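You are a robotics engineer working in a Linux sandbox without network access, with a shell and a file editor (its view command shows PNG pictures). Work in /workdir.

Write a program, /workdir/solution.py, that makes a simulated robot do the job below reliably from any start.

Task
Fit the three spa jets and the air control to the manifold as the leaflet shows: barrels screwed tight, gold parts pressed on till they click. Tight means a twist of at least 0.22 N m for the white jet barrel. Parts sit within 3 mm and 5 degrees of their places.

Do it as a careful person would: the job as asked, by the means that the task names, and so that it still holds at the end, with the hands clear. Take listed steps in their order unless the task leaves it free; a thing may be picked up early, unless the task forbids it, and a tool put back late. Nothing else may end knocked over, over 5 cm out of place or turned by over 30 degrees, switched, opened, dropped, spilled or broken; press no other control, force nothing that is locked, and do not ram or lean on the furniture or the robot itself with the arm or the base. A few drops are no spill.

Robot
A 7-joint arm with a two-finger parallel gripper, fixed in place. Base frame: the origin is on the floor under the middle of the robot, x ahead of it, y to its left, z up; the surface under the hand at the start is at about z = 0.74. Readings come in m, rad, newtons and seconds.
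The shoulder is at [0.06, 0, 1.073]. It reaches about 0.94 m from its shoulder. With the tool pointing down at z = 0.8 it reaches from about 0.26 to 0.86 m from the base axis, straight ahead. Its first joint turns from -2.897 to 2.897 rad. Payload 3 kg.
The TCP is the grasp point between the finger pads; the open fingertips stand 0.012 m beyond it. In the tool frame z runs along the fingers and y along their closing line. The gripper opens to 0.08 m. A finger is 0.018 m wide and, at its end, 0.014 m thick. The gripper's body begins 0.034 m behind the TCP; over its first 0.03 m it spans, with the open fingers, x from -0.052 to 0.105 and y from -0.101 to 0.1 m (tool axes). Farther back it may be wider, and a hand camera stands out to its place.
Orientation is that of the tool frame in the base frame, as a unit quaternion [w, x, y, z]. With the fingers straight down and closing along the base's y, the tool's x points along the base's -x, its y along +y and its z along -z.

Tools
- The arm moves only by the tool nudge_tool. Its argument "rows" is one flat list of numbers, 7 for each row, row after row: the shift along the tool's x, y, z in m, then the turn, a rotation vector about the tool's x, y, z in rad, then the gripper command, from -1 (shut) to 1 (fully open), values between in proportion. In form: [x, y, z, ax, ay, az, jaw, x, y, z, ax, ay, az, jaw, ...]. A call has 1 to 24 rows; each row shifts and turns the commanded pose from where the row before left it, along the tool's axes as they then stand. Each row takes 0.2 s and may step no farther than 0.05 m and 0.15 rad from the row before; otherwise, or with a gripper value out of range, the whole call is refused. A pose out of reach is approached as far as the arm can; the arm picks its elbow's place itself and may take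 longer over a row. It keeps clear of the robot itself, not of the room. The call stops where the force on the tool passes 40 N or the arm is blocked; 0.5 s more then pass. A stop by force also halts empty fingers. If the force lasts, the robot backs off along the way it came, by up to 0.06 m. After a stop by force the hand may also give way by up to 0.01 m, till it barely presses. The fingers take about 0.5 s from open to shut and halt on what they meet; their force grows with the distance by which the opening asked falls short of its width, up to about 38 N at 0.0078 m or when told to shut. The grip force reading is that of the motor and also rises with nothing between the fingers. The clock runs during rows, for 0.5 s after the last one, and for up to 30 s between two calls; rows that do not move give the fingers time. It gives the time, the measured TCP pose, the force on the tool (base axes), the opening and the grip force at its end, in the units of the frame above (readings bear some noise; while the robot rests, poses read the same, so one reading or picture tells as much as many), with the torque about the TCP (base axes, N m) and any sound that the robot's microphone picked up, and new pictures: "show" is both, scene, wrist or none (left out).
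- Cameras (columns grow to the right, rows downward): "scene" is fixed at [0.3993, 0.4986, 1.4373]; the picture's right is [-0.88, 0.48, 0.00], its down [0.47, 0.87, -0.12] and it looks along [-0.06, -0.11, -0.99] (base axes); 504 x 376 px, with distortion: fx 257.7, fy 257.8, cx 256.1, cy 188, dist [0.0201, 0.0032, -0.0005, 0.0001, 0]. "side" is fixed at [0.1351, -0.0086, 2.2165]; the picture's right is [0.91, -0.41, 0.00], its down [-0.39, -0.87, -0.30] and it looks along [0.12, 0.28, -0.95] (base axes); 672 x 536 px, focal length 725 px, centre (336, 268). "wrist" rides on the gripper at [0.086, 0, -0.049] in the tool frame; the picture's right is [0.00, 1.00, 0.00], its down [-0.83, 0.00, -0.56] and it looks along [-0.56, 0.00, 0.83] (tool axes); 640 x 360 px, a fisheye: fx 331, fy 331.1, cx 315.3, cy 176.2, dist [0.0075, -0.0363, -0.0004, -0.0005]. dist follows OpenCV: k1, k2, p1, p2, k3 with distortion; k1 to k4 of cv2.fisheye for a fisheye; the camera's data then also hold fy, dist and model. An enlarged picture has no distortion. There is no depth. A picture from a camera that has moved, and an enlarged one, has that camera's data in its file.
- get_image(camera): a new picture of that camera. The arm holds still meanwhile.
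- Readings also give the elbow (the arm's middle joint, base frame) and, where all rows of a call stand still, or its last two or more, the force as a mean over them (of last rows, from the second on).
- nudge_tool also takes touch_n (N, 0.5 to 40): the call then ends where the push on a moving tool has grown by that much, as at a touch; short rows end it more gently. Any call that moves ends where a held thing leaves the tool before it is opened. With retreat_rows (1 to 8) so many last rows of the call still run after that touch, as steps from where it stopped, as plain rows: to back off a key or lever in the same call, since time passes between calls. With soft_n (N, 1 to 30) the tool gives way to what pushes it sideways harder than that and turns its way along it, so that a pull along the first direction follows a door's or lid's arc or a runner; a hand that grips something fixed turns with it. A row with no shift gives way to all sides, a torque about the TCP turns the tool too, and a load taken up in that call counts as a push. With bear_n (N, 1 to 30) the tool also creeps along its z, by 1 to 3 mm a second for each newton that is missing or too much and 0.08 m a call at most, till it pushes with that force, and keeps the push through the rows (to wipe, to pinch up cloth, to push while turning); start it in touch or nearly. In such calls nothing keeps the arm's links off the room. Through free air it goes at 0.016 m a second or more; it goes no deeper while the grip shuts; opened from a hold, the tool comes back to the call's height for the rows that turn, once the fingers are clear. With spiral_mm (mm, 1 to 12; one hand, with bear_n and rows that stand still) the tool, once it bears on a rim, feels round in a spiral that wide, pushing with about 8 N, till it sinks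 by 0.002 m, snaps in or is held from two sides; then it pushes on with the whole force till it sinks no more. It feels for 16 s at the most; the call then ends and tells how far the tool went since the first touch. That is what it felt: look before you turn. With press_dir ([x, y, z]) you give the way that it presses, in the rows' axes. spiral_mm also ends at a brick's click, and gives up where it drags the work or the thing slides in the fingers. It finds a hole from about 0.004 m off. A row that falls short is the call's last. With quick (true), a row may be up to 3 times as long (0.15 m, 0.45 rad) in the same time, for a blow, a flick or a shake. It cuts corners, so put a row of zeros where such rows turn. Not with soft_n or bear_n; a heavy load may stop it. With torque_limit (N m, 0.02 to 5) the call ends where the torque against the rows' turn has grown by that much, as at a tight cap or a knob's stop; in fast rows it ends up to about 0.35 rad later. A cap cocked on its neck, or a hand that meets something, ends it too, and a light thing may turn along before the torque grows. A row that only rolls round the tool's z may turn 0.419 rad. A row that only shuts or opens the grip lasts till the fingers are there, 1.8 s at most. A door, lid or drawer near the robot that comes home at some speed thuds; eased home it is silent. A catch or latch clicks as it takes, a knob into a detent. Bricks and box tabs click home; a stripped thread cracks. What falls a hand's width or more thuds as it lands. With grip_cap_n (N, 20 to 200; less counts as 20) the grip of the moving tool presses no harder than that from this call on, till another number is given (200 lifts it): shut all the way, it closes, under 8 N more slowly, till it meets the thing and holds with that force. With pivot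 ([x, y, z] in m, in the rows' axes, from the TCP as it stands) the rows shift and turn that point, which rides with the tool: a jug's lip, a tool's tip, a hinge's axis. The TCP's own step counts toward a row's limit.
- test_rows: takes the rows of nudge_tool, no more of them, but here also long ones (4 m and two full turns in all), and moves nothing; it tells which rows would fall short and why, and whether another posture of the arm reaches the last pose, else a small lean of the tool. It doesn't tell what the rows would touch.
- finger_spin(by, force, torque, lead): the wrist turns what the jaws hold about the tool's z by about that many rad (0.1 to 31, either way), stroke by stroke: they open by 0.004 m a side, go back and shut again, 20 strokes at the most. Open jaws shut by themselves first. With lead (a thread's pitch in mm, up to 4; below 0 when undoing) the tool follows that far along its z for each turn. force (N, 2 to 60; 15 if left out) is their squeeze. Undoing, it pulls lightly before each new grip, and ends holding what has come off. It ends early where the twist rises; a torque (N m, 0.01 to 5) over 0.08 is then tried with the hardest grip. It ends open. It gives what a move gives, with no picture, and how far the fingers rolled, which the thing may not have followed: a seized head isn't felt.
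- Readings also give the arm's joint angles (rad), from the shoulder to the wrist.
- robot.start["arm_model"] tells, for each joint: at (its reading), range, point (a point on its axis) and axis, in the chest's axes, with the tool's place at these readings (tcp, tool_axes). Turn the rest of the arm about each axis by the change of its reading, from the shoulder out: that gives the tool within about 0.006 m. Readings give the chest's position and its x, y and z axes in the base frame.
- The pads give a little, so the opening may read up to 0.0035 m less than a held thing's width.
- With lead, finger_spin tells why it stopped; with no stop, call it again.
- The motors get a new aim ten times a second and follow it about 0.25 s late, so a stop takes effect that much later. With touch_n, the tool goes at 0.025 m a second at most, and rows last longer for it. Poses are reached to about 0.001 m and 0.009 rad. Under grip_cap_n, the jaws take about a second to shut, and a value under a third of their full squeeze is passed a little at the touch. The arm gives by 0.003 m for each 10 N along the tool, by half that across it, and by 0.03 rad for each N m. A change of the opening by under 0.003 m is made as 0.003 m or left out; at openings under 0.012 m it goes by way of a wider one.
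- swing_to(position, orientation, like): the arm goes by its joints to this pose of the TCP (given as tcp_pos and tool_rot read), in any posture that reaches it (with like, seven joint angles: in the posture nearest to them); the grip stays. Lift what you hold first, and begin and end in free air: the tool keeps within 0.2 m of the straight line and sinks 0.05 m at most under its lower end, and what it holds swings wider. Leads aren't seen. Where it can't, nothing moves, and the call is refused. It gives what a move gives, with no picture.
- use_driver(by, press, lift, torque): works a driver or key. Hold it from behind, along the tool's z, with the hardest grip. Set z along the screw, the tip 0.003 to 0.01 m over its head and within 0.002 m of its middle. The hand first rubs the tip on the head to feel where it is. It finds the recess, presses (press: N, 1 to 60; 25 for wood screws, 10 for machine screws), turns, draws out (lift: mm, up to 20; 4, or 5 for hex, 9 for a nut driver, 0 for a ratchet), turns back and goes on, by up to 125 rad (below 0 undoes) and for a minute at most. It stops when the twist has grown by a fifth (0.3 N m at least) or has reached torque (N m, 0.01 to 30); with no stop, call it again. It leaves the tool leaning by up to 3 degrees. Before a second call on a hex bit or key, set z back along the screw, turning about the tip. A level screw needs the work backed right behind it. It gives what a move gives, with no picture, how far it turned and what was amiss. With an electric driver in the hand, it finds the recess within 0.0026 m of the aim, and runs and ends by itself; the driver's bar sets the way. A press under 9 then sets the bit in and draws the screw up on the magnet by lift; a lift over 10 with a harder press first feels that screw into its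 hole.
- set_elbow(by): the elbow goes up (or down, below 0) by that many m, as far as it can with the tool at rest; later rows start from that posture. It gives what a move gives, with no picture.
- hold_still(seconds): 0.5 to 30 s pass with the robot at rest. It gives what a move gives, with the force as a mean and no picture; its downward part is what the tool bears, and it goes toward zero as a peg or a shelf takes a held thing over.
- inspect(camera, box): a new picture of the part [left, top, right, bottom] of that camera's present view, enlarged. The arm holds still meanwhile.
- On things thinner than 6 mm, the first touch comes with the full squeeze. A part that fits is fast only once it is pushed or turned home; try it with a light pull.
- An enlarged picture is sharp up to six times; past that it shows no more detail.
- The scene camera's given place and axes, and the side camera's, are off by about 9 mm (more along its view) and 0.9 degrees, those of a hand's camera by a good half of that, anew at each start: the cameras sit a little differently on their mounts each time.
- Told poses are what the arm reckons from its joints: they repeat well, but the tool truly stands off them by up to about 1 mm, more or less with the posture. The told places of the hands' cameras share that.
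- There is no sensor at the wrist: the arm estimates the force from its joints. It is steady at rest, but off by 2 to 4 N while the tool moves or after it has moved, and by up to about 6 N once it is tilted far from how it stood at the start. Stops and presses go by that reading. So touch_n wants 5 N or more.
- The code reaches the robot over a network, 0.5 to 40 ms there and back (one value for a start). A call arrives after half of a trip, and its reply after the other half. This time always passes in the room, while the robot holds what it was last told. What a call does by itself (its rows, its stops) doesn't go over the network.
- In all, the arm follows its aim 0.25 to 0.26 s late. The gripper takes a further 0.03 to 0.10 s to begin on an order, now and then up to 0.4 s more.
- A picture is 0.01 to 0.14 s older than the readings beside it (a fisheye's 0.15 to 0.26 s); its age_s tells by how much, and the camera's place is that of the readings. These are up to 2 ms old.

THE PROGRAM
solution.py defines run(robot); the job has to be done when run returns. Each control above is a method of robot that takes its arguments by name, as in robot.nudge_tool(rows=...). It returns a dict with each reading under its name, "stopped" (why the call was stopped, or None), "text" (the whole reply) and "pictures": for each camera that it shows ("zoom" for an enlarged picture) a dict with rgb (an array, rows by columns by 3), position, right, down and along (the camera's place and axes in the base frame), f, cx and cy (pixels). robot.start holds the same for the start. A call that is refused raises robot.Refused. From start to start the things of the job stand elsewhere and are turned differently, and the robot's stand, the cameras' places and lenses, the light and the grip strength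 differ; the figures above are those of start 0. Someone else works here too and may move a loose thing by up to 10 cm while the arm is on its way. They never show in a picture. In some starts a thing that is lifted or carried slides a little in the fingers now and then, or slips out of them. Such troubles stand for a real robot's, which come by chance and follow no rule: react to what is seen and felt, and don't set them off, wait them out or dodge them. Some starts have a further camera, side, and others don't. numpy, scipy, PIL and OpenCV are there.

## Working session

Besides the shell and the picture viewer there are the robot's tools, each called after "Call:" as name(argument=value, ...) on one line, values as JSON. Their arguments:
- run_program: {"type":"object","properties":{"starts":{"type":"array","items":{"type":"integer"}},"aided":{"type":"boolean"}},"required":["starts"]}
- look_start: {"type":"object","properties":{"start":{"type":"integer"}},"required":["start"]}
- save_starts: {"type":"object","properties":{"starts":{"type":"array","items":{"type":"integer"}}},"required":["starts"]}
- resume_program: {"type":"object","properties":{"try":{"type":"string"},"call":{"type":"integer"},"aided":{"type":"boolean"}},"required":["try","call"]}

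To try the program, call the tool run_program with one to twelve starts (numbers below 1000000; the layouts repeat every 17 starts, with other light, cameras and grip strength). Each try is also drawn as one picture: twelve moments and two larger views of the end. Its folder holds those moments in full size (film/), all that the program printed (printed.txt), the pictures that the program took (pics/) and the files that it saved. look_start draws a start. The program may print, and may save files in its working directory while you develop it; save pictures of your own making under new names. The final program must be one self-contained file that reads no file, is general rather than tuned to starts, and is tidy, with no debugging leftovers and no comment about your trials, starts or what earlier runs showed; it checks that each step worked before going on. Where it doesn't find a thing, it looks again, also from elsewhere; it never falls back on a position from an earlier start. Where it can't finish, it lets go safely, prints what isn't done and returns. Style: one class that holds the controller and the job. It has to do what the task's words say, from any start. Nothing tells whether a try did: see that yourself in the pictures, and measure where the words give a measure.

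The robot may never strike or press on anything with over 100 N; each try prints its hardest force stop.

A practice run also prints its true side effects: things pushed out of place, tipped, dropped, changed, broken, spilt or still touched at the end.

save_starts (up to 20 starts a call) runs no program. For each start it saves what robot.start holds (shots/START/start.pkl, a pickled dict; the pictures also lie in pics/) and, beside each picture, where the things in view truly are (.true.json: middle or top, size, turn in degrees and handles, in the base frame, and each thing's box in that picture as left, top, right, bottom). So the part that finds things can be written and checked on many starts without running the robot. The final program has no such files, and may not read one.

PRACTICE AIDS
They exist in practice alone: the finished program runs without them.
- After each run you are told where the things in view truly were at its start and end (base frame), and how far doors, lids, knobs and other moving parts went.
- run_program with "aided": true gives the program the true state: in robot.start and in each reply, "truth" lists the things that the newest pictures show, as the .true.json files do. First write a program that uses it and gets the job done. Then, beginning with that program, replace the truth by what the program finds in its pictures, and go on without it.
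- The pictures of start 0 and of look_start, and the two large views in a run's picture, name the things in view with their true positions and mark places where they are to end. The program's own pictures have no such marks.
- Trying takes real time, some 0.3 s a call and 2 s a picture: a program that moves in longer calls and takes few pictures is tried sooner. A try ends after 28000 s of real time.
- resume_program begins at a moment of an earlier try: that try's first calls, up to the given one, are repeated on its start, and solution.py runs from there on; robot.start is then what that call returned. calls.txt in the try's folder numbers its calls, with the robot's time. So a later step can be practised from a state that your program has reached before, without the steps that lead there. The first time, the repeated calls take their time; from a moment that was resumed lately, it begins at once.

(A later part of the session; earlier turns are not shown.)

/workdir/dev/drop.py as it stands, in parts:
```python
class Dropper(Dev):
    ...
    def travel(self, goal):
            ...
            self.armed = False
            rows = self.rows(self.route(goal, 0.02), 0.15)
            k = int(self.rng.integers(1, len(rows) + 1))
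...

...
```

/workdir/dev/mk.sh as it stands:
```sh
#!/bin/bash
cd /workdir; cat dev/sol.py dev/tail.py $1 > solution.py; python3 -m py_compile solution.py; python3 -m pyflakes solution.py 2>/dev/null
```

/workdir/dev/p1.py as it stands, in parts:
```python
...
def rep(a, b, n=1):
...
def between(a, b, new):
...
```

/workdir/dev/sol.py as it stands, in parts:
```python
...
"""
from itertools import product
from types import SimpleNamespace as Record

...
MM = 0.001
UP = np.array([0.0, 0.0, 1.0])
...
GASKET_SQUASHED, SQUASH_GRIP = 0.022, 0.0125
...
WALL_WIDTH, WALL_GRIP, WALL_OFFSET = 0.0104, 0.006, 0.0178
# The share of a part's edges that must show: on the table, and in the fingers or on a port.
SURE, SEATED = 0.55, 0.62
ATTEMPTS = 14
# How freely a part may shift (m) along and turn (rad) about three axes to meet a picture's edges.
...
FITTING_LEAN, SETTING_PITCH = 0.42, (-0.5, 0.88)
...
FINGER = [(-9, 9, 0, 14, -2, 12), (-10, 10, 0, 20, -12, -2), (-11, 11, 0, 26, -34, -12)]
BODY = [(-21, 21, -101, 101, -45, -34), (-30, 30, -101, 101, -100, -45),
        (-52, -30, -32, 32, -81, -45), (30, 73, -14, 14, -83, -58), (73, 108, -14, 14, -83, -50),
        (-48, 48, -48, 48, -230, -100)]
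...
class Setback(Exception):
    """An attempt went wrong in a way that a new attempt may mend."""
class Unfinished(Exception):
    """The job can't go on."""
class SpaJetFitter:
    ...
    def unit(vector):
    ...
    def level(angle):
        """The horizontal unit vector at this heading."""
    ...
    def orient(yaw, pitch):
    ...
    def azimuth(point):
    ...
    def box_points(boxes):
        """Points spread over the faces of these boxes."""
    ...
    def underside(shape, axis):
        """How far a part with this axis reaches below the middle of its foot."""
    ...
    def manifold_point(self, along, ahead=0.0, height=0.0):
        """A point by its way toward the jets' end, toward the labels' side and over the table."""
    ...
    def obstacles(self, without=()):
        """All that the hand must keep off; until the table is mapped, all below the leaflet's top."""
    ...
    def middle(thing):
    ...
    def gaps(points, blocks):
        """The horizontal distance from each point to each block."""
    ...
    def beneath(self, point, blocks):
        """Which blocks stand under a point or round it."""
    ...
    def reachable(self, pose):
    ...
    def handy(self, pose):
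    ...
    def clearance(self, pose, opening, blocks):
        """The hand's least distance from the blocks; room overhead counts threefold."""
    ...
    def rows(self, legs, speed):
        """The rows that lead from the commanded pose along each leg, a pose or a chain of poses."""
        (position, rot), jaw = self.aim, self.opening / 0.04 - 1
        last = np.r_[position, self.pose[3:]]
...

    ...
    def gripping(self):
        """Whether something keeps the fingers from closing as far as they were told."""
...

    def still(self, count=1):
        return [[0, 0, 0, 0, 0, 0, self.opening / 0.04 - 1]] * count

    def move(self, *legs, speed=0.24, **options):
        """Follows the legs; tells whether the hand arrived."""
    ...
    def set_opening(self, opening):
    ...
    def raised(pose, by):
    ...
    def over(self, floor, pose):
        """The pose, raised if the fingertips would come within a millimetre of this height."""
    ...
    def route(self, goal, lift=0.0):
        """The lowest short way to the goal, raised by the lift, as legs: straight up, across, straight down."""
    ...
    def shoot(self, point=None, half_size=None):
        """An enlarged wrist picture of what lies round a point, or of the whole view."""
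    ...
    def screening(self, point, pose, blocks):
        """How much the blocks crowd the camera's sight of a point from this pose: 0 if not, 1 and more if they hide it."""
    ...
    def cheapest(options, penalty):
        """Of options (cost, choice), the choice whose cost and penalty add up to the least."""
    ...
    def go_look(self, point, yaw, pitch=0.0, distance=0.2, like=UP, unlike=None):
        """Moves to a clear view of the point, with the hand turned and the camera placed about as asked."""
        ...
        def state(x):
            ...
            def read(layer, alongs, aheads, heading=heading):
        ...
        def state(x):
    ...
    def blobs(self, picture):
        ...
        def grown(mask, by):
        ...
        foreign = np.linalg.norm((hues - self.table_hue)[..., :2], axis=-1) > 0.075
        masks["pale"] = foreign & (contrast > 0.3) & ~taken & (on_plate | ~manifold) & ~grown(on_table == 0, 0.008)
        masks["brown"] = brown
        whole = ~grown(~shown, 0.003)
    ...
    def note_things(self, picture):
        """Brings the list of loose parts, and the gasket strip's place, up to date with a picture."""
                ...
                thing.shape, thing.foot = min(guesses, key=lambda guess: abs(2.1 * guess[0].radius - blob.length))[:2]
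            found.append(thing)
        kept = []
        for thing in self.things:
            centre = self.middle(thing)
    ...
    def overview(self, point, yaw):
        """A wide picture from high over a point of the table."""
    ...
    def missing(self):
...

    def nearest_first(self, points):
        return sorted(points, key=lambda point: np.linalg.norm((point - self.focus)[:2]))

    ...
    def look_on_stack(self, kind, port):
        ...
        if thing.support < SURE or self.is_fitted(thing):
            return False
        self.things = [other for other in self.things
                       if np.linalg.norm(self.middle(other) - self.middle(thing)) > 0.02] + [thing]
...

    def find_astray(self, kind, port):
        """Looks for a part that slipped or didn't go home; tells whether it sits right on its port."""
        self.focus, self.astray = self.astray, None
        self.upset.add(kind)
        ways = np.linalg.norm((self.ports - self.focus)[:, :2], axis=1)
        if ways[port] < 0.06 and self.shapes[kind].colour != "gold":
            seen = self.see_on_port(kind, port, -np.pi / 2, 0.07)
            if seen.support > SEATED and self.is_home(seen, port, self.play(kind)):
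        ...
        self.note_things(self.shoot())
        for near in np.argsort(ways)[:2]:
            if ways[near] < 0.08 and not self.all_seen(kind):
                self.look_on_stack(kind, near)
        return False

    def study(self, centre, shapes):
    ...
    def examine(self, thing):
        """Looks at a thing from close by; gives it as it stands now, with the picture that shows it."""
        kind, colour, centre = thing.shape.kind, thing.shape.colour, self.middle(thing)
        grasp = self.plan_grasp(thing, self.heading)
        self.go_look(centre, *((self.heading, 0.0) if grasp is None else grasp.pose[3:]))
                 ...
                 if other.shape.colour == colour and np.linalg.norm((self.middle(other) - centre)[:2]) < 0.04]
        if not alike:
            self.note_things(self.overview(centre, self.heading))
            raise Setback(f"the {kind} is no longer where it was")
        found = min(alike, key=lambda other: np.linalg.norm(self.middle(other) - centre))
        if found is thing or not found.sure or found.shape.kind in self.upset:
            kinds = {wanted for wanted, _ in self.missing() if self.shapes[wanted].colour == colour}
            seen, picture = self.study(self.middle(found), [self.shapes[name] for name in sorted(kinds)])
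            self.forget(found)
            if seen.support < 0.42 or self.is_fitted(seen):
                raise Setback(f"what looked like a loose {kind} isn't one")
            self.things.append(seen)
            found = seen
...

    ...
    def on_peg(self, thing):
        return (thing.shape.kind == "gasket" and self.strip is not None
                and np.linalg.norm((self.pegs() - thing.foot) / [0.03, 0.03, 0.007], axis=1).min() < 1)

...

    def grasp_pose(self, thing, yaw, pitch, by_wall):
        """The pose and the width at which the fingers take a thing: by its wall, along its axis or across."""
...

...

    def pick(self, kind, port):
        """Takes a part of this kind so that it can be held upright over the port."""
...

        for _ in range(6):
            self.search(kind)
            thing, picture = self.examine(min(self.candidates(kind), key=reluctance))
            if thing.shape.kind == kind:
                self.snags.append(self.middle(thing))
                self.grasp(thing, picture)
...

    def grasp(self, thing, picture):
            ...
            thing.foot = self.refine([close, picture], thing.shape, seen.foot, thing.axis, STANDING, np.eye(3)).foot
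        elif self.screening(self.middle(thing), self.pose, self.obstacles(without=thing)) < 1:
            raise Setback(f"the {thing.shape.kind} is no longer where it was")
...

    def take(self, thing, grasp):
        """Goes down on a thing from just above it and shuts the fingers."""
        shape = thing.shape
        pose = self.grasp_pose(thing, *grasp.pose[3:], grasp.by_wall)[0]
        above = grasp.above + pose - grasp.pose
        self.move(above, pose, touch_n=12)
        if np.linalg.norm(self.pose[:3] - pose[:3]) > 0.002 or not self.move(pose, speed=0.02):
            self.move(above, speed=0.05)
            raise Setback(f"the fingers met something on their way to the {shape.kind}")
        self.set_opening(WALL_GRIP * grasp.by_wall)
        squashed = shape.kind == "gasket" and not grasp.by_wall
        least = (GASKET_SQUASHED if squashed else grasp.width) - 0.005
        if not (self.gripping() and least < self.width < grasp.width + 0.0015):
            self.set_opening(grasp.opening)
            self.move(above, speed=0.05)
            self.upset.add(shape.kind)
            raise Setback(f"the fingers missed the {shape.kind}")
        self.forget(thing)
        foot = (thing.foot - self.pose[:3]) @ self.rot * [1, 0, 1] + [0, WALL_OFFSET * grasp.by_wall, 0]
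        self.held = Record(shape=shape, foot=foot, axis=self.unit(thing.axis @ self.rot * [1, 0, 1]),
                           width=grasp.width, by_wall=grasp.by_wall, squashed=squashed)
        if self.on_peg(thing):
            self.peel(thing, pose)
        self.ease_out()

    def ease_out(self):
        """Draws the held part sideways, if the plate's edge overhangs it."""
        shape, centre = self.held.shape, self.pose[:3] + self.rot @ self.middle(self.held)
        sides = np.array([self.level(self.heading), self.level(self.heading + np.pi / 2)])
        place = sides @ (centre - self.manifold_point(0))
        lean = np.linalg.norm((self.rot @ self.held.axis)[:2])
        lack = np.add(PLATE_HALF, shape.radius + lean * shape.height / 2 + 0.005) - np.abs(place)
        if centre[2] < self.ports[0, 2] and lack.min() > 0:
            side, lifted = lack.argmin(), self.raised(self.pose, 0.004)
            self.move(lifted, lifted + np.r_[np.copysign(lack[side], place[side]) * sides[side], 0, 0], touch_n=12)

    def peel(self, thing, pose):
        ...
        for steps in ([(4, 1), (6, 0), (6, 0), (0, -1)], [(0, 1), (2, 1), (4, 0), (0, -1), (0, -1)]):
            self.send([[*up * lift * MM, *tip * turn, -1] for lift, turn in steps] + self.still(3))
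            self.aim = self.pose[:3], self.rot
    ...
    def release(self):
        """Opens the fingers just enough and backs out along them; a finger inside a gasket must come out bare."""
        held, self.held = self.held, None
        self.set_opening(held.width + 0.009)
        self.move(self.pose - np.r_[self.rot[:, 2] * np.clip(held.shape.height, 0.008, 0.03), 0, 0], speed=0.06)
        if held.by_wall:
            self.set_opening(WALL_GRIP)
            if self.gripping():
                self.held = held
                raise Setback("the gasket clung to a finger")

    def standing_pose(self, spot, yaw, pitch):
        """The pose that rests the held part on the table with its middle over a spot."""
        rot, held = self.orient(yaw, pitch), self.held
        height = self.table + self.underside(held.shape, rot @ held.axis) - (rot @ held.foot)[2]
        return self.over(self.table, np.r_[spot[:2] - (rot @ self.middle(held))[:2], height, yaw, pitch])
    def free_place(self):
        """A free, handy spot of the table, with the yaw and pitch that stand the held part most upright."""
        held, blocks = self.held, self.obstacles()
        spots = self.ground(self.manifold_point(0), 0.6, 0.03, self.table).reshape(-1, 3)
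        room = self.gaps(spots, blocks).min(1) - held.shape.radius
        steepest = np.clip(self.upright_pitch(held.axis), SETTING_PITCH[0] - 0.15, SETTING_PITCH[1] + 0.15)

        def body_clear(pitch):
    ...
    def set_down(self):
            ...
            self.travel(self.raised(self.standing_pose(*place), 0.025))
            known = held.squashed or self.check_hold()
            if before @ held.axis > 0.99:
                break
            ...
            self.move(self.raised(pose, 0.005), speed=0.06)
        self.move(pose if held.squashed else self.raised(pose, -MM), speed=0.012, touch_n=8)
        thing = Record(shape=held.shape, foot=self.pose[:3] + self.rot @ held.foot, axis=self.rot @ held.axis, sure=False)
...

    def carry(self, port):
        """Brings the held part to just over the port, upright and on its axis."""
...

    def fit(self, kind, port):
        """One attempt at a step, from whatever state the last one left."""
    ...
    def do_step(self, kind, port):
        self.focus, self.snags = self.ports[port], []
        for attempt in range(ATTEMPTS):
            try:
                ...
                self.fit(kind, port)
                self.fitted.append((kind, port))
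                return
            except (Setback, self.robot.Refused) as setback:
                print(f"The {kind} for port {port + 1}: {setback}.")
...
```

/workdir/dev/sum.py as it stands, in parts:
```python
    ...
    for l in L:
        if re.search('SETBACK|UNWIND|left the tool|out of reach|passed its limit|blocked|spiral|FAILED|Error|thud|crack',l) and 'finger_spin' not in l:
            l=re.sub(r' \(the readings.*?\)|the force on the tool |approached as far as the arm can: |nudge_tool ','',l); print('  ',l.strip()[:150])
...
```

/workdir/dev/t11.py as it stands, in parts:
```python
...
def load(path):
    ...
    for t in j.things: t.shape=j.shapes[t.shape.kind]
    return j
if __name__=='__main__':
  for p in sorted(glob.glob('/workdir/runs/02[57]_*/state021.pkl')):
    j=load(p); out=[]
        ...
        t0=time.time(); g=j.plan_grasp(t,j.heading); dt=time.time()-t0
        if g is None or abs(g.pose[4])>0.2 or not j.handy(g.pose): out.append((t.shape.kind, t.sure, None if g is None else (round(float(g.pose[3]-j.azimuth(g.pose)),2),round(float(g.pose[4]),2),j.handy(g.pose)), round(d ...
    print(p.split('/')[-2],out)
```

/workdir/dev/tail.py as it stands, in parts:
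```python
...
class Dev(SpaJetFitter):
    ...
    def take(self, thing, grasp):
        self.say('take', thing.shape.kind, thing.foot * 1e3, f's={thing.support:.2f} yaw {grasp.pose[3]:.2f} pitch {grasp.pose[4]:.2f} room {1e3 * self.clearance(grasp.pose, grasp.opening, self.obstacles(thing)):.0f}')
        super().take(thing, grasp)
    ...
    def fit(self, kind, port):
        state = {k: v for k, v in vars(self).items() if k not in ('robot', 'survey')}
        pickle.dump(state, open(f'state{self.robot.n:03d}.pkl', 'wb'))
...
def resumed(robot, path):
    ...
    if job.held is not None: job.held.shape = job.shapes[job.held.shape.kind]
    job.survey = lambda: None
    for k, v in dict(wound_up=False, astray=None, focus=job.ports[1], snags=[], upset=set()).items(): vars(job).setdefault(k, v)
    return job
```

View /workdir/start0/pics/000_scene.png

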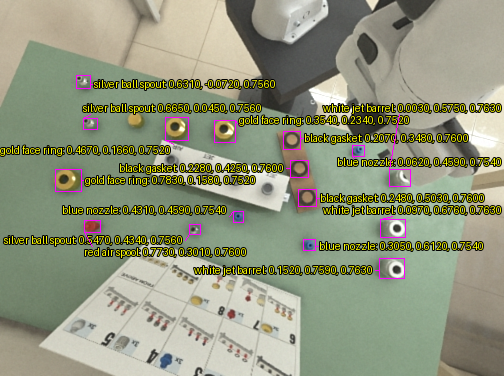

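```bash
cd /workdir/dev; cp sol.py sol_mid.py; head -8 p1.py > p2.py; cat >> p2.py <<'EOF'

# ---- detection
rep('''        masks["pale"] = foreign & (contrast > 0.3) & ~taken & (on_plate | ~manifold) & ~grown(on_table == 0, 0.008)
''', '''        floor = (on_plate & bool(self.upset) | ~manifold) & ~grown(on_table == 0, 0.008)
        masks["pale"] = foreign & (contrast > 0.3) & ~taken & floor
''')
rep('''            found.append(thing)
        kept = []
''', '''            if thing.sure or all(np.linalg.norm(self.middle(thing) - place) > 0.02 for place in self.phantoms):
                found.append(thing)
        kept = []
''')

between('''    def nearest_first(self, points):''', '''    def find_astray(self, kind, port):''', '''    def plan_looks(self, kind):
        """The looks of a search, the nearest first; only a part that fell is likely to be under or on the manifold."""
        wide = [(self.look_over, self.manifold_point(along, ahead))
                for along, ahead in product((0.04, -0.22, 0.3, -0.48, 0.56), (0, 0.14, -0.12))]
        close = [(self.look_under, self.manifold_point(along, ahead))
                 for along, ahead in product((-0.1, 0, 0.1), (0.04, -0.04))]
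        close += [(partial(self.look_on_stack, kind), place) for place in self.ports]
        return [look for looks in ([wide + close] if kind in self.upset else [wide, close])
                for look in sorted(looks, key=lambda look: np.linalg.norm((look[1] - self.focus)[:2]))]

    def search(self, kind):
        """Goes on looking till no such part is missed; where none at all shows, it starts over once."""
        for _ in range(2):
            if self.looks is None:
                self.looks = self.plan_looks(kind)
            while self.looks and not self.all_seen(kind):
                look, place = self.looks.pop(0)
                with suppress(Setback):
                    look(place)
            if self.candidates(kind):
                return
            self.looks, self.phantoms = None, []
            self.upset.add(kind)
        raise Unfinished(f"no {kind} was found")

    def look_over(self, place):
        self.note_things(self.overview(place, self.heading))

    def look_under(self, place):
        """Looks at a place beside the pipe, in under the plate's edge."""
        ahead = self.level(self.heading + np.pi / 2)
        outward = ahead * np.sign((place - self.manifold_point(0)) @ ahead)
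        self.go_look(place, self.heading, like=np.cos(0.55) * UP + np.sin(0.55) * outward)
        self.note_things(self.shoot())

    def look_on_stack(self, kind, place):
        """Looks for a loose part perched on the port at this place."""
        shape, port = self.shapes[kind], np.linalg.norm(self.ports - place, axis=1).argmin()
        centre = place + UP * (self.stack_top(port) + shape.height / 4)
        self.go_look(centre, self.heading)
        thing = self.study(centre, [shape])[0]
        if thing.support > SEATED and not self.is_fitted(thing):
            self.things = [other for other in self.things
                           if np.linalg.norm(self.middle(other) - self.middle(thing)) > 0.02] + [thing]

''')
rep('''        self.focus, self.astray = self.astray, None
        self.upset.add(kind)
        ways = np.linalg.norm((self.ports - self.focus)[:, :2], axis=1)
        if ways[port] < 0.06 and self.shapes[kind].colour != "gold":
''', '''        self.focus, self.astray, self.looks, self.phantoms = self.astray, None, None, []
        self.upset.add(kind)
        if np.linalg.norm((self.ports[port] - self.focus)[:2]) < 0.06 and self.shapes[kind].colour != "gold":
''')
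rep('''        for near in np.argsort(ways)[:2]:
            if ways[near] < 0.08 and not self.all_seen(kind):
                self.look_on_stack(kind, near)
        return False
''', '''        return False
''')
rep('''        """Looks at a thing from close by; gives it as it stands now, with the picture that shows it."""
        kind, colour, centre = thing.shape.kind, thing.shape.colour, self.middle(thing)
''', '''        """Looks at a thing from close by; gives it as it stands now, if it is there, and the picture of it."""
        colour, centre = thing.shape.colour, self.middle(thing)
''')
rep('''        if not alike:
            self.note_things(self.overview(centre, self.heading))
            raise Setback(f"the {kind} is no longer where it was")
''', '''        if not alike:
            if thing.sure:
                self.focus, self.looks = centre, None
                self.look_over(centre)
            else:
                self.phantoms.append(centre)
            return None, picture
''')
rep('''            if seen.support < 0.42 or self.is_fitted(seen):
                raise Setback(f"what looked like a loose {kind} isn't one")
''', '''            if seen.support < STUDIED or self.is_fitted(seen):
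                self.phantoms.append(self.middle(found))
                return None, picture
''')
rep('''# The share of a part's edges that must show: on the table, and in the fingers or on a port.
SURE, SEATED = 0.55, 0.62
''', '''# The share of a part's edges that must show: upright on the table, in any attitude, and in the fingers or on a port.
SURE, STUDIED, SEATED = 0.55, 0.5, 0.62
''')
rep("from itertools import product\n", "from contextlib import suppress\nfrom functools import partial\nfrom itertools import product\n")

# ---- grasps
between('''    def grasp_pose(self, thing, yaw, pitch, by_wall):''', '''    def pick(self, kind, port):''', '''    def grasp_pose(self, thing, yaw, pitch, hold):
        """The pose and the width at which the fingers take a thing: by its wall, squarely or anyhow."""
        shape, (_, across, along) = thing.shape, self.orient(yaw, pitch).T
        if hold == "wall":
            inward = self.unit(across - thing.axis * (across @ thing.axis))
            tip, width = thing.foot - WALL_OFFSET * inward - MM * UP, WALL_WIDTH
        elif hold == "anyhow":
            skin = self.skin(shape, thing.foot, thing.axis)
            reach = skin @ across
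            contacts = np.array([skin[np.abs(reach - end) < MM].mean(0) for end in (reach.min(), reach.max())])
            tip, width = contacts.mean(0) + along * (np.ptp(contacts @ along) / 2 + 0.004), np.ptp(reach)
        elif thing.axis[2] > 0.9:
            lean = np.linalg.norm(np.cross(along, thing.axis))
            tip, width = thing.foot + thing.axis * (shape.grip - 0.012 + 0.009 * lean), shape.width
        else:
            tip, width = thing.foot + thing.axis * shape.waist + 0.008 * along, 2 * shape.radius
        floor = self.ports[0, 2] if self.middle(thing)[2] > self.ports[0, 2] else self.table
        return self.over(floor, np.r_[tip - 0.012 * along, yaw, pitch]), width

    def grasp_ways(self, thing, near):
        """The ways (yaw, pitch, hold) to take a thing: the proper ones, and those that only get it out of a corner."""
        round_about, slanted = near + np.arange(-36, 37) * np.pi / 18, np.arange(-0.5, 1.01, 0.1)
        yaws, pitches = round_about, slanted
        if thing.axis[2] > 0.995:
            pitches = (0, 0.12, -0.12, 0.25, -0.25, 0.38, -0.38, 0.5, -0.5, 0.62, 0.74, 0.86)
        elif thing.axis[2] > -0.995:
            yaws = np.arctan2(thing.axis[1], thing.axis[0]) + np.arange(-2, 3) * np.pi
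        proper = list(product(yaws, pitches, ["square"]))
        if thing.shape.kind == "gasket" and not self.on_peg(thing) and thing.axis[2] > 0.6:
            proper += [(yaw, 0.0, "wall") for yaw in round_about
                       if self.level(yaw + np.pi / 2) @ thing.axis > 0.9 * np.hypot(*thing.axis[:2]) - 0.03]
        return proper, product(round_about, slanted, ["anyhow"])

    def grasp_options(self, thing, near, ways):
        """The grasps in these ways that the arm reaches, each with its cost."""
        top, on_peg = thing.foot[2] + self.underside(thing.shape, -thing.axis), self.on_peg(thing)
        for yaw, pitch, hold in ways:
            pose, width = self.grasp_pose(thing, yaw, pitch, hold)
            rot = self.orient(yaw, pitch)
            back = max((top + 0.03 - pose[2]) / np.cos(pitch), 0.02 + 0.04 * abs(np.sin(pitch)))
            above = pose - np.r_[back * rot[:, 2], 0, 0]
            if self.reachable(pose) and self.reachable(above):
                cost = 0.15 * abs(yaw - near) + 2 * abs(pitch)
                if hold == "anyhow":
                    cost += abs(np.sin(2 * np.arccos(np.clip(thing.axis @ rot[:, 1], -1, 1))))
                else:
                    needed = self.upright_pitch(thing.axis @ rot)
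                    cost += 2.5 * min(abs(needed), 0.6) + 6 * abs(needed - np.clip(needed, *SETTING_PITCH))
                cost += abs(np.cos(yaw - self.strip[1])) if on_peg else -3 * (hold == "wall")
                if not self.handy(pose):
                    cost += 1 + 4 * abs(np.sin(yaw - self.azimuth(pose)) * pitch)
                for play in (0.016, 0.008):
                    opening = min(width + play, 0.021 if hold == "wall" else 0.08)
                    yield cost + 0.3 * (play < 0.01), Record(pose=pose, above=above, width=width, hold=hold, opening=opening)

    def plan_grasp(self, thing, near):
        """The best clear grasp, with a yaw near the given one if nothing speaks against it."""
        blocks = self.obstacles(without=[thing])
        blocks[self.beneath(self.middle(thing), blocks), 6] -= 0.003
        columns = np.c_[blocks[:, :7], np.zeros(len(blocks))]

        def penalty(grasp):
            room = np.inf
            for pose, near_by in zip(np.linspace(grasp.pose, grasp.above, 4), (blocks, blocks, blocks, columns)):
                room = min(room, self.clearance(pose, grasp.opening, near_by))
                if room < 0.0025:
                    return np.inf
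            return 100 * max(0.010 - room, 0) + 0.4 * self.screening(self.middle(thing), grasp.above, blocks)

        proper, makeshift = (self.grasp_options(thing, near, ways) for ways in self.grasp_ways(thing, near))
        return self.cheapest(proper, penalty) or self.cheapest(makeshift, penalty)

''')
rep('''        for _ in range(6):
            self.search(kind)
''', '''        for _ in range(12):
            self.search(kind)
''')
rep("            if thing.shape.kind == kind:\n                self.snags", "            if thing is not None and thing.shape.kind == kind:\n                self.snags")
rep("self.obstacles(without=thing)) < 1:", "self.obstacles(without=[thing])) < 1:")
between('''    def take(self, thing, grasp):''', '''    def ease_out(self):''', '''    def take(self, thing, grasp):
        """Goes down on a thing from just above it, shuts the fingers and frees it from where it lies."""
        shape, by_wall, anyhow = thing.shape, grasp.hold == "wall", grasp.hold == "anyhow"
        pose = self.grasp_pose(thing, *grasp.pose[3:], grasp.hold)[0]
        above = grasp.above + pose - grasp.pose
        self.move(above, pose, touch_n=12)
        if np.linalg.norm(self.pose[:3] - pose[:3]) > 0.002 or not self.move(pose, speed=0.02):
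            self.move(above, speed=0.05)
            self.bumps.append(pose)
            raise Setback(f"the fingers met something on their way to the {shape.kind}")
        squashed = shape.kind == "gasket" and grasp.width > GASKET_SQUASHED
        self.set_opening(WALL_GRIP if by_wall else SQUASH_GRIP if squashed else 0)
        least = (GASKET_SQUASHED if squashed else grasp.width) - 0.005
        if not (self.gripping() and (anyhow or least < self.width < grasp.width + 0.0015)):
            self.set_opening(grasp.opening)
            self.move(above, speed=0.05)
            self.upset.add(shape.kind)
            raise Setback(f"the fingers missed the {shape.kind}")
        self.forget(thing)
        centred = [1, anyhow, 1]
        self.held = Record(shape=shape, axis=self.unit(thing.axis @ self.rot * centred),
                           foot=(thing.foot - self.pose[:3]) @ self.rot * centred + [0, WALL_OFFSET * by_wall, 0],
                           width=max(grasp.width, self.width), by_wall=by_wall,
                           awry=squashed or anyhow or by_wall and thing.axis[2] < 0.995)
        if self.on_peg(thing):
            self.peel(thing, pose)
        elif self.middle(thing)[2] < self.ports[0, 2]:
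            self.ease_out()
        elif not self.move(self.raised(self.pose, 0.012), speed=0.02, touch_n=14) and self.pose[2] < pose[2] + 0.006:
            self.move(pose, speed=0.02)
            self.release()
            self.phantoms.append(self.middle(thing))
            raise Setback(f"what looked like a loose {shape.kind} is fast")

''')
rep("        if centre[2] < self.ports[0, 2] and lack.min() > 0:", "        if lack.min() > 0:")
rep("*tip * turn, -1] for lift", "*tip * turn, self.jaw()] for lift")
rep("(position, rot), jaw = self.aim, self.opening / 0.04 - 1", "(position, rot), jaw = self.aim, self.jaw()")
rep('''    def still(self, count=1):
        return [[0, 0, 0, 0, 0, 0, self.opening / 0.04 - 1]] * count
''', '''    def jaw(self):
        return self.opening / 0.04 - 1

    def still(self, count=1):
        return [[0, 0, 0, 0, 0, 0, self.jaw()]] * count
''')
rep('''        return (thing.shape.kind == "gasket" and self.strip is not None
''', '''        return (thing.shape.kind == "gasket" and self.strip is not None and thing.axis[2] > 0.96
''')
rep('''        steepest = np.clip(self.upright_pitch(held.axis), SETTING_PITCH[0] - 0.15, SETTING_PITCH[1] + 0.15)
''', '''        needed = self.upright_pitch(held.axis) if abs(held.axis[1]) < 0.5 else 0.0
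        steepest = np.clip(needed, SETTING_PITCH[0] - 0.15, SETTING_PITCH[1] + 0.15)
''')
rep("            known = held.squashed or self.check_hold()\n", "            known = not held.awry and self.check_hold()\n")
rep("self.move(pose if held.squashed else self.raised(pose, -MM)", "self.move(pose if held.awry else self.raised(pose, -MM)")
between('''        held, blocks = self.held, self.obstacles()
        blocks = blocks[self.gaps(self.ports[[port]], blocks)[0] > 0]''', '''    def carry(self, port):''', '''        held = self.held
        lowest = self.stack_top(port) + 0.003 if held.shape.kind == "gasket" else held.shape.seat + 0.0015
        for disregarded, turn in product(([], self.things), (0, -np.pi, -np.pi / 2, -np.pi / 4, -3 * np.pi / 4)):
            blocks = self.obstacles(without=disregarded)
            blocks = blocks[self.gaps(self.ports[[port]], blocks)[0] > 0]
            pose = self.holding_pose(port, held.shape.seat, self.heading + turn)
            foot = pose[:3] + self.orient(*pose[3:]) @ held.foot - self.ports[port]
            if (not held.awry and abs(pose[4]) < FITTING_LEAN and foot[2] < lowest and self.reachable(pose)
                    and self.clearance(pose, held.width + 0.009, blocks) > 0.004):
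                return pose[3]
        return None

''')
rep('''        self.focus, self.snags = self.ports[port], []
''', '''        self.focus, self.looks, self.snags, self.bumps = self.ports[port], None, [], []
''')
rep('''                self.fitted.append((kind, port))
''', '''                self.fitted.append((kind, port))
                self.upset &= {wanted for wanted, _ in self.missing()}
''')
open('sol.py', 'w').write(s)

s = open('tail.py').read()
rep("self.obstacles(thing)", "self.obstacles([thing])")
rep("s={thing.support:.2f} yaw", "s={thing.support:.2f} {grasp.hold} yaw")
rep("dict(wound_up=False, astray=None, focus=job.ports[1], snags=[], upset=set())", "dict(wound_up=False, astray=None, focus=job.ports[1], snags=[], upset=set(), looks=None, phantoms=[], bumps=[], ball=job.unit(np.array(list(product((-1.0, 0, 1), (-1, 0, 1), (-1, 0))))))")
rep("    job.survey = lambda: None\n", "    job.survey = lambda: None\n    if job.held is not None and not hasattr(job.held, 'awry'): job.held.awry = job.held.squashed\n")
rep("if k not in ('robot', 'survey')}", "if k not in ('robot', 'survey', 'looks')}")
rep('''    def fit(self, kind, port):''', '''    def look_under(self, place):
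        self.say('under', place * 1e3)
        super().look_under(place)

    def look_on_stack(self, kind, place):
        self.say('stack', place * 1e3)
        super().look_on_stack(kind, place)

    def examine(self, thing):
        found, picture = super().examine(thing)
        if found is None: self.say('REJECTED', thing.shape.kind, thing.sure, self.middle(thing) * 1e3, self.true(thing.shape.kind, self.middle(thing)))
        return found, picture

    def fit(self, kind, port):''')
open('tail.py', 'w').write(s)

s = open('drop.py').read()
rep("self.route(goal, 0.02), 0.15)", "self.route(goal), 0.11)")
open('drop.py', 'w').write(s)
s = open('t11.py').read()
rep("    return j\n", "    j.finger, j.body = j.box_points(FINGER), j.box_points(BODY)\n    for k, v in dict(looks=None, phantoms=[], bumps=[], ball=j.unit(np.array(list(product((-1.0, 0, 1), (-1, 0, 1), (-1, 0)))))).items(): vars(j).setdefault(k, v)\n    return j\n")
rep("sorted(glob.glob('/workdir/runs/02[57]_*/state021.pkl'))", "[sorted(glob.glob(d+'/state*.pkl'))[0] for d in sorted(glob.glob('/workdir/runs/03[36]_*')) if glob.glob(d+'/state*.pkl')]")
rep("j.handy(g.pose)), round", "j.handy(g.pose),g.hold), round")
open('t11.py', 'w').write(s)
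EOF
python3 p2.py && sed -i 's/SETBACK|UNWIND/SETBACK|REJECTED|UNWIND/' sum.py && cd .. && dev/mk.sh; grep -n "squashed\|by_wall" dev/sol.py; time python3 dev/t11.py; nproc
```

```text
61:# A gasket's width when squashed from outside, and the opening that squashes it.
1214:    def grasp_pose(self, thing, yaw, pitch, by_wall):
1218:        if by_wall:
1243:        for yaw, pitch, by_wall in self.grasp_ways(thing, near):
1244:            pose, width = self.grasp_pose(thing, yaw, pitch, by_wall)
1251:                cost += abs(np.cos(yaw - self.strip[1])) if on_peg else -3 * by_wall
1255:                    grasp = Record(pose=pose, above=above, width=width, by_wall=by_wall,
1256:                                   opening=min(width + play, 0.021 if by_wall else 0.08))
1305:        pose = self.grasp_pose(thing, *grasp.pose[3:], grasp.by_wall)[0]
1311:        self.set_opening(WALL_GRIP * grasp.by_wall)
1312:        squashed = shape.kind == "gasket" and not grasp.by_wall
1313:        least = (GASKET_SQUASHED if squashed else grasp.width) - 0.005
1320:        foot = (thing.foot - self.pose[:3]) @ self.rot * [1, 0, 1] + [0, WALL_OFFSET * grasp.by_wall, 0]
1322:                           width=grasp.width, by_wall=grasp.by_wall, squashed=squashed)
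1377:        if held.by_wall:
1462:            if (not held.squashed and abs(pose[4]) < FITTING_LEAN and foot[2] < lowest and self.reachable(pose)
2Traceback (most recent call last):
  File "/workdir/dev/t11.py", line 16, in <module>
    t0=time.time(); g=j.plan_grasp(t,j.heading); dt=time.time()-t0
                      ~~~~~~~~~~~~^^^^^^^^^^^^^
  File "/workdir/dev/sol.py", line 1258, in plan_grasp
    blocks = self.obstacles(without=thing)
  File "/workdir/dev/sol.py", line 263, in obstacles
    if all(thing is not other for other in without):
                                           ^^^^^^^
TypeError: 'types.SimpleNamespace' object is not iterable

real	0m2.713s
user	0m1.523s
sys	0m0.327s
```

```bash
cd /workdir/dev; cp sol_mid.py sol.py; head -9 p1.py > ph.py; (cat ph.py; sed -n '9,$p' p2.py | sed '/^s = open(.tail.py.)/,$d') > p2b.py; python3 p2b.py && cd .. && dev/mk.sh; grep -n "squashed\|by_wall" dev/sol.py; time python3 dev/t11.py; nproc
```

```text
61:# A gasket's width when squashed from outside, and the opening that squashes it.
1335:        shape, by_wall, anyhow = thing.shape, grasp.hold == "wall", grasp.hold == "anyhow"
1343:        squashed = shape.kind == "gasket" and grasp.width > GASKET_SQUASHED
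1344:        self.set_opening(WALL_GRIP if by_wall else SQUASH_GRIP if squashed else 0)
1345:        least = (GASKET_SQUASHED if squashed else grasp.width) - 0.005
1354:                           foot=(thing.foot - self.pose[:3]) @ self.rot * centred + [0, WALL_OFFSET * by_wall, 0],
1355:                           width=max(grasp.width, self.width), by_wall=by_wall,
1356:                           awry=squashed or anyhow or by_wall and thing.axis[2] < 0.995)
1417:        if held.by_wall:
033_start0 []
033_start1 []
033_start10 []
033_start11 []
033_start13 [('ring', np.True_, (0.69, -0.38, True, 'square'), 0.6)]
033_start14 []
033_start15 [('nozzle', np.True_, (3.08, -0.25, True, 'square'), 1.5), ('spout', np.True_, (2.41, 0.38, True, 'square'), 0.4)]
033_start16 []
033_start7 []
033_start8 []
033_start9 [('barrel', np.True_, (0.71, -0.38, True, 'square'), 0.4)]
2
real	2m4.235s
user	1m58.913s
sys	0m0.164s
```

```bash
cd /workdir; cat > dev/x.py <<'EOF'


def run(robot):
    import glob
    for path in sorted(glob.glob('/workdir/runs/0[3-9]*/state*.pkl'), reverse=True):
        try: state = pickle.load(open(path, 'rb'))
        except Exception: continue
        if np.abs(state['pose'][:3] - robot.start['tcp_pos']).max() < 1.1e-4: break
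    else:
        raise SystemExit('no state')
    job = resumed(robot, path[len('/workdir/runs/'):])
    log('resumed', path)
    try:
        for kind, port in job.missing()[:N_STEPS]:
            job.do_step(kind, port)
            job.say('OK', kind, port)
    except Unfinished as e:
        job.say('FAILED', e)
    except Exception:
        log(traceback.format_exc()); raise
    job.withdraw()
    job.say('END')


N_STEPS = 2
EOF
dev/mk.sh dev/x.py; for r in 0 7 10 14; do echo == $r; grep -n "=====\|SETBACK" runs/033_start$r/log.txt | cut -c1-120 | awk '/SETBACK/{print prev; print} {prev=$0}' | head -12; done
```

```text
== 0
14:#54 t=106 ===== gasket 2
19:#65 t=125 SETBACK the gasket slipped out of the fingers
20:#65 t=125 ===== gasket 2
57:#108 t=217 SETBACK the fingers met something on their way to the gasket
58:#108 t=217 ===== gasket 2
96:#150 t=312 SETBACK the gasket slipped out of the fingers
97:#150 t=312 ===== gasket 2
105:#159 t=334 SETBACK the fingers have no room round the gasket
106:#159 t=334 ===== gasket 2
114:#166 t=364 SETBACK the fingers have no room round the gasket
135:#203 t=452 ===== gasket 3
138:#208 t=459 SETBACK the fingers have no room round the gasket
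== 7
30:#85 t=153 ===== gasket 3
33:#89 t=161 SETBACK the gasket is no longer where it was
34:#89 t=161 ===== gasket 3
46:#109 t=204 SETBACK the gasket is no longer where it was
47:#109 t=204 ===== gasket 3
52:#113 t=211 SETBACK the gasket is no longer where it was
167:#333 t=850 ===== spool 0
172:#342 t=865 SETBACK the spool slipped out of the fingers
173:#342 t=865 ===== spool 0
183:#358 t=896 SETBACK the hand didn't get to its place
188:#362 t=903 ===== spool 0
193:#366 t=909 SETBACK the hand didn't get to its place
== 10
2:#22 t=38 ===== gasket 1
6:#35 t=78 SETBACK the gasket clung to its peg
7:#35 t=78 ===== gasket 1
22:#63 t=126 SETBACK the gasket had shifted in the fingers
118:#269 t=690 ===== spout 1
121:#274 t=699 SETBACK what looked like a loose spout isn't one
122:#274 t=699 ===== spout 1
126:#281 t=750 SETBACK the spout is no longer where it was
127:#281 t=750 ===== spout 1
137:#295 t=790 SETBACK the hand didn't get to its place
138:#295 t=790 ===== spout 1
143:#299 t=796 SETBACK the hand didn't get to its place
== 14
111:#257 t=668 ===== spout 3
116:#266 t=683 SETBACK the spout slipped out of the fingers
```

Call:
resume_program(try="033_start0", call=159, aided=true)

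```text
start 0: the program crashed; ended at 304 s after 0 calls; force stops 5, the hardest at 45 N; side effects: none; picture: runs/037_start0/film.png
truly, at the start (base frame, m): black gasket middle [0.207, 0.348, 0.76], turned -15.0 degrees; blue nozzle middle [0.062, 0.459, 0.754], turned -35.0 degrees; silver ball spout middle [0.665, 0.045, 0.756], turned -129.0 degrees; black gasket middle [0.228, 0.425, 0.76], turned -15.0 degrees; blue nozzle middle [0.431, 0.459, 0.754], turned -23.0 degrees; silver ball spout middle [0.631, -0.072, 0.756], turned -118.0 degrees; black gasket middle [0.248, 0.503, 0.76], turned -15.0 degrees; blue nozzle middle [0.305, 0.612, 0.754], turned 34.0 degrees; silver ball spout middle [0.547, 0.434, 0.756], turned -144.0 degrees; red air spool middle [0.773, 0.301, 0.76], turned 47.0 degrees; white jet barrel middle [0.097, 0.676, 0.763], turned -88.0 degrees; gold face ring middle [0.354, 0.234, 0.752], turned 128.0 degrees; white jet barrel middle [0.003, 0.575, 0.763], turned -66.0 degrees; gold face ring middle [0.467, 0.166, 0.752], turned -51.0 degrees; white jet barrel middle [0.152, 0.759, 0.763], turned -80.0 degrees; gold face ring middle [0.783, 0.158, 0.752], turned 145.0 degrees
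truly, at the end (base frame, m): 
no state
```

Call:
resume_program(try="033_start7", call=342, aided=true)

```text
start 7: the program crashed; ended at 865 s after 0 calls; force stops 0; side effects: none; picture: runs/038_start7/film.png
truly, at the start (base frame, m): black gasket middle [0.575, -0.127, 0.76], turned -132.0 degrees; blue nozzle middle [0.36, -0.135, 0.754], turned 26.0 degrees; silver ball spout middle [0.259, -0.361, 0.756], turned -19.0 degrees; black gasket middle [0.635, -0.181, 0.76], turned -132.0 degrees; blue nozzle middle [0.505, -0.069, 0.754], turned -51.0 degrees; silver ball spout middle [0.451, -0.366, 0.756], turned -70.0 degrees; black gasket middle [0.694, -0.234, 0.76], turned -132.0 degrees; blue nozzle middle [0.538, -0.319, 0.754], turned 121.0 degrees; silver ball spout middle [0.35, -0.447, 0.756], turned 88.0 degrees; red air spool middle [0.079, -0.555, 0.76], turned -169.0 degrees; white jet barrel middle [0.411, -0.181, 0.763], turned 72.0 degrees; gold face ring middle [0.048, -0.486, 0.752], turned -146.0 degrees; white jet barrel middle [0.665, -0.039, 0.763], turned 10.0 degrees; gold face ring middle [0.176, -0.327, 0.752], turned 135.0 degrees; white jet barrel middle [0.849, -0.152, 0.763], turned 100.0 degrees; gold face ring middle [0.146, -0.698, 0.752], turned -162.0 degrees
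truly, at the end (base frame, m): black gasket middle [0.356, -0.345, 0.804], turned -140.0 degrees; blue nozzle middle [0.414, -0.286, 0.824], turned 77.0 degrees; silver ball spout middle [0.415, -0.286, 0.86], turned 71.0 degrees; black gasket middle [0.415, -0.286, 0.804], turned -100.0 degrees; blue nozzle middle [0.472, -0.228, 0.824], turned -51.0 degrees; silver ball spout middle [0.357, -0.344, 0.86], turned -148.0 degrees; black gasket middle [0.473, -0.228, 0.804], turned -131.0 degrees; blue nozzle middle [0.357, -0.344, 0.824], turned 52.0 degrees; silver ball spout middle [0.472, -0.227, 0.86], turned -2.0 degrees; red air spool middle [0.097, -0.57, 0.755], turned -166.0 degrees; white jet barrel middle [0.356, -0.344, 0.829], turned 152.0 degrees; gold face ring middle [0.414, -0.286, 0.855], turned -155.0 degrees; white jet barrel middle [0.414, -0.286, 0.829], turned 123.0 degrees; gold face ring middle [0.356, -0.344, 0.855], turned 175.0 degrees; white jet barrel middle [0.472, -0.228, 0.829], turned 89.0 degrees; gold face ring middle [0.472, -0.228, 0.855], turned -161.0 degrees
no state
```

Call:
resume_program(try="033_start10", call=269, aided=true)

```text
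start 10: the program crashed; ended at 689 s after 0 calls; force stops 1, the hardest at 40 N; side effects: none; picture: runs/039_start10/film.png
truly, at the start (base frame, m): black gasket middle [0.46, -0.041, 0.76], turned -131.0 degrees; blue nozzle middle [0.544, 0.038, 0.754], turned -44.0 degrees; silver ball spout middle [0.3, -0.213, 0.756], turned -35.0 degrees; black gasket middle [0.52, -0.093, 0.76], turned -131.0 degrees; blue nozzle middle [0.535, 0.099, 0.754], turned 178.0 degrees; silver ball spout middle [0.096, -0.38, 0.756], turned 57.0 degrees; black gasket middle [0.58, -0.146, 0.76], turned -131.0 degrees; blue nozzle middle [0.688, -0.085, 0.754], turned 93.0 degrees; silver ball spout middle [-0.031, -0.633, 0.756], turned 171.0 degrees; red air spool middle [0.189, -0.614, 0.76], turned 161.0 degrees; white jet barrel middle [0.792, -0.001, 0.763], turned -7.0 degrees; gold face ring middle [0.188, -0.452, 0.752], turned -6.0 degrees; white jet barrel middle [0.397, -0.158, 0.763], turned 98.0 degrees; gold face ring middle [0.326, -0.628, 0.752], turned -128.0 degrees; white jet barrel middle [0.639, 0.072, 0.763], turned 75.0 degrees; gold face ring middle [0.088, -0.698, 0.752], turned -12.0 degrees
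truly, at the end (base frame, m): black gasket middle [0.472, -0.228, 0.804], turned -141.0 degrees; blue nozzle middle [0.414, -0.286, 0.824], turned -44.0 degrees; silver ball spout middle [0.3, -0.213, 0.756], turned -35.0 degrees; black gasket middle [0.356, -0.343, 0.804], turned -151.0 degrees; blue nozzle middle [0.472, -0.228, 0.824], turned 178.0 degrees; silver ball spout middle [0.096, -0.38, 0.756], turned 57.0 degrees; black gasket middle [0.414, -0.286, 0.804], turned -142.0 degrees; blue nozzle middle [0.356, -0.343, 0.824], turned 96.0 degrees; silver ball spout middle [-0.031, -0.633, 0.756], turned 171.0 degrees; red air spool middle [0.189, -0.614, 0.76], turned 161.0 degrees; white jet barrel middle [0.472, -0.228, 0.829], turned -18.0 degrees; gold face ring middle [0.188, -0.452, 0.752], turned -6.0 degrees; white jet barrel middle [0.356, -0.344, 0.829], turned 13.0 degrees; gold face ring middle [0.326, -0.628, 0.752], turned -128.0 degrees; white jet barrel middle [0.414, -0.286, 0.829], turned 60.0 degrees; gold face ring middle [0.088, -0.698, 0.752], turned -12.0 degrees
no state
```

Call:
resume_program(try="033_start14", call=266, aided=true)

```text
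start 14: the program crashed; ended at 683 s after 0 calls; force stops 0; side effects: none; picture: runs/040_start14/film.png
truly, at the start (base frame, m): black gasket middle [0.17, 0.46, 0.76], turned -45.0 degrees; blue nozzle middle [0.151, 0.542, 0.754], turned 99.0 degrees; silver ball spout middle [0.661, 0.249, 0.756], turned -169.0 degrees; black gasket middle [0.226, 0.516, 0.76], turned -45.0 degrees; blue nozzle middle [0.197, 0.678, 0.754], turned -174.0 degrees; silver ball spout middle [0.392, 0.269, 0.756], turned -162.0 degrees; black gasket middle [0.283, 0.573, 0.76], turned -45.0 degrees; blue nozzle middle [0.167, 0.623, 0.754], turned -76.0 degrees; silver ball spout middle [0.536, 0.019, 0.756], turned 74.0 degrees; red air spool middle [0.661, 0.031, 0.76], turned -131.0 degrees; white jet barrel middle [0.294, 0.33, 0.763], turned -71.0 degrees; gold face ring middle [0.724, 0.3, 0.752], turned 105.0 degrees; white jet barrel middle [0.182, 0.344, 0.763], turned 147.0 degrees; gold face ring middle [0.396, 0.157, 0.752], turned -169.0 degrees; white jet barrel middle [0.412, 0.479, 0.763], turned 75.0 degrees; gold face ring middle [0.524, 0.45, 0.752], turned -54.0 degrees
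truly, at the end (base frame, m): silver ball spout middle [0.391, 0.379, 0.86], turned -169.0 degrees; black gasket middle [0.45, 0.322, 0.804], turned -38.0 degrees; blue nozzle middle [0.334, 0.437, 0.824], turned -174.0 degrees; silver ball spout middle [0.45, 0.321, 0.86], turned -73.0 degrees; black gasket middle [0.391, 0.378, 0.804], turned -32.0 degrees; silver ball spout middle [0.467, 0.249, 0.753], turned 126.0 degrees; red air spool middle [0.661, 0.031, 0.76], turned -131.0 degrees; white jet barrel middle [0.45, 0.321, 0.829], turned -5.0 degrees; gold face ring middle [0.724, 0.3, 0.752], turned 105.0 degrees; white jet barrel middle [0.334, 0.437, 0.829], turned 133.0 degrees; gold face ring middle [0.396, 0.157, 0.752], turned -169.0 degrees; white jet barrel middle [0.392, 0.379, 0.829], turned -25.0 degrees; gold face ring middle [0.524, 0.45, 0.752], turned -54.0 degrees; gold air knob middle [0.552, 0.095, 0.751], turned -152.0 degrees; gasket board middle [0.224, 0.515, 0.752], turned -45.0 degrees; spa jet leaflet middle [0.61, 0.609, 0.873], turned -49.0 degrees
no state
```

```bash
cd /workdir; python3 - <<'EOF'
s=open('dev/x.py').read()
i=s.index("    import glob"); j=s.index("    job = resumed")
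s=s[:i]+'''    path = min(('/workdir/runs/' + p + '.pkl' for p in STATES), key=lambda p: np.abs(pickle.load(open(p, 'rb'))['pose'][:3] - robot.start['tcp_pos']).max())
'''+s[j:]
s+="STATES = ['033_start0/state159', '033_start7/state342', '033_start10/state269', '033_start14/state266']\n"
open('dev/x.py','w').write(s)
EOF
dev/mk.sh dev/x.py; python3 -c "
import pickle
for p in ['033_start0/state159', '033_start7/state342', '033_start10/state269', '033_start14/state266']: print(pickle.load(open('runs/'+p+'.pkl','rb'))['pose'])"; tail -2 runs/040_start14/calls.txt; grep '^26[456] ' runs/033_start14/joints.txt; cat runs/040_start14/printed.txt
```

```text
[ 2.69000000e-01  4.77300000e-01  8.84100000e-01  2.35570116e+00
 -7.65644591e-04]
[ 0.1558     -0.5028      0.7902      0.78850428  0.00184714]
[ 0.4722     -0.2282      0.8917      0.79220136 -0.00338687]
[0.416      0.267      0.869      2.35568985 0.00599122]
265 682.4 s nudge_tool
266 683.4 s hold_still
264 nudge_tool [0.536, 0.02, 0.778] [0.44, 0.44, -0.32, 2.43, 0.43, 0.32, -2.63] [0.257, 0.063, 1.326]
265 nudge_tool [0.416, 0.267, 0.869] [1.05, 0.09, -0.4, 2.58, 0.06, 0.48, -1.75] [0.14, 0.076, 1.38]
266 hold_still [0.416, 0.267, 0.869] [1.05, 0.09, -0.4, 2.58, 0.06, 0.48, -1.76] [0.14, 0.076, 1.38]
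no state
```

Call:
resume_program(try="033_start14", call=266, aided=true)

```text
start 14: the program ran to its end; ended at 1188 s after 75 calls; force stops 0; side effects: none; picture: runs/041_start14/film.png
truly, at the start (base frame, m): black gasket middle [0.17, 0.46, 0.76], turned -45.0 degrees; blue nozzle middle [0.151, 0.542, 0.754], turned 99.0 degrees; silver ball spout middle [0.661, 0.249, 0.756], turned -169.0 degrees; black gasket middle [0.226, 0.516, 0.76], turned -45.0 degrees; blue nozzle middle [0.197, 0.678, 0.754], turned -174.0 degrees; silver ball spout middle [0.392, 0.269, 0.756], turned -162.0 degrees; black gasket middle [0.283, 0.573, 0.76], turned -45.0 degrees; blue nozzle middle [0.167, 0.623, 0.754], turned -76.0 degrees; silver ball spout middle [0.536, 0.019, 0.756], turned 74.0 degrees; red air spool middle [0.661, 0.031, 0.76], turned -131.0 degrees; white jet barrel middle [0.294, 0.33, 0.763], turned -71.0 degrees; gold face ring middle [0.724, 0.3, 0.752], turned 105.0 degrees; white jet barrel middle [0.182, 0.344, 0.763], turned 147.0 degrees; gold face ring middle [0.396, 0.157, 0.752], turned -169.0 degrees; white jet barrel middle [0.412, 0.479, 0.763], turned 75.0 degrees; gold face ring middle [0.524, 0.45, 0.752], turned -54.0 degrees
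truly, at the end (base frame, m): black gasket middle [0.335, 0.437, 0.804], turned -44.0 degrees; silver ball spout middle [0.391, 0.379, 0.86], turned -169.0 degrees; black gasket middle [0.45, 0.322, 0.804], turned -38.0 degrees; blue nozzle middle [0.334, 0.437, 0.824], turned -174.0 degrees; silver ball spout middle [0.45, 0.321, 0.86], turned -73.0 degrees; black gasket middle [0.391, 0.378, 0.804], turned -32.0 degrees; silver ball spout middle [0.467, 0.249, 0.753], turned 126.0 degrees; red air spool middle [0.661, 0.031, 0.76], turned -131.0 degrees; white jet barrel middle [0.45, 0.321, 0.829], turned -5.0 degrees; gold face ring middle [0.724, 0.3, 0.752], turned 105.0 degrees; white jet barrel middle [0.334, 0.437, 0.829], turned 133.0 degrees; gold face ring middle [0.396, 0.157, 0.752], turned -169.0 degrees; white jet barrel middle [0.392, 0.379, 0.829], turned -25.0 degrees; gold face ring middle [0.524, 0.45, 0.752], turned -54.0 degrees; gold air knob middle [0.552, 0.095, 0.751], turned -152.0 degrees
The spout for port 4: the fingers have no room round the spout.
The spout for port 4: the fingers have no room round the spout.
The spout for port 4: the fingers have no room round the spout.
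The spout for port 4: the fingers have no room round the spout.
The spout for port 4: the fingers have no room round the spout.
The spout for port 4: the fingers have no room round the spout.
The spout for port 4: the fingers have no room round the spout.
The spout for port 4: the fingers have no room round the spout.
The spout for port 4: the fingers have no room round the spout.
The spout for port 4: the fingers have no room round the spout.
The spout for port 4: the fingers have no room round the spout.
The spout for port 4: the fingers have no room round the spout.
The spout for port 4: the fingers have no room round the spout.
The spout for port 4: the fingers have no room round the spout.
```

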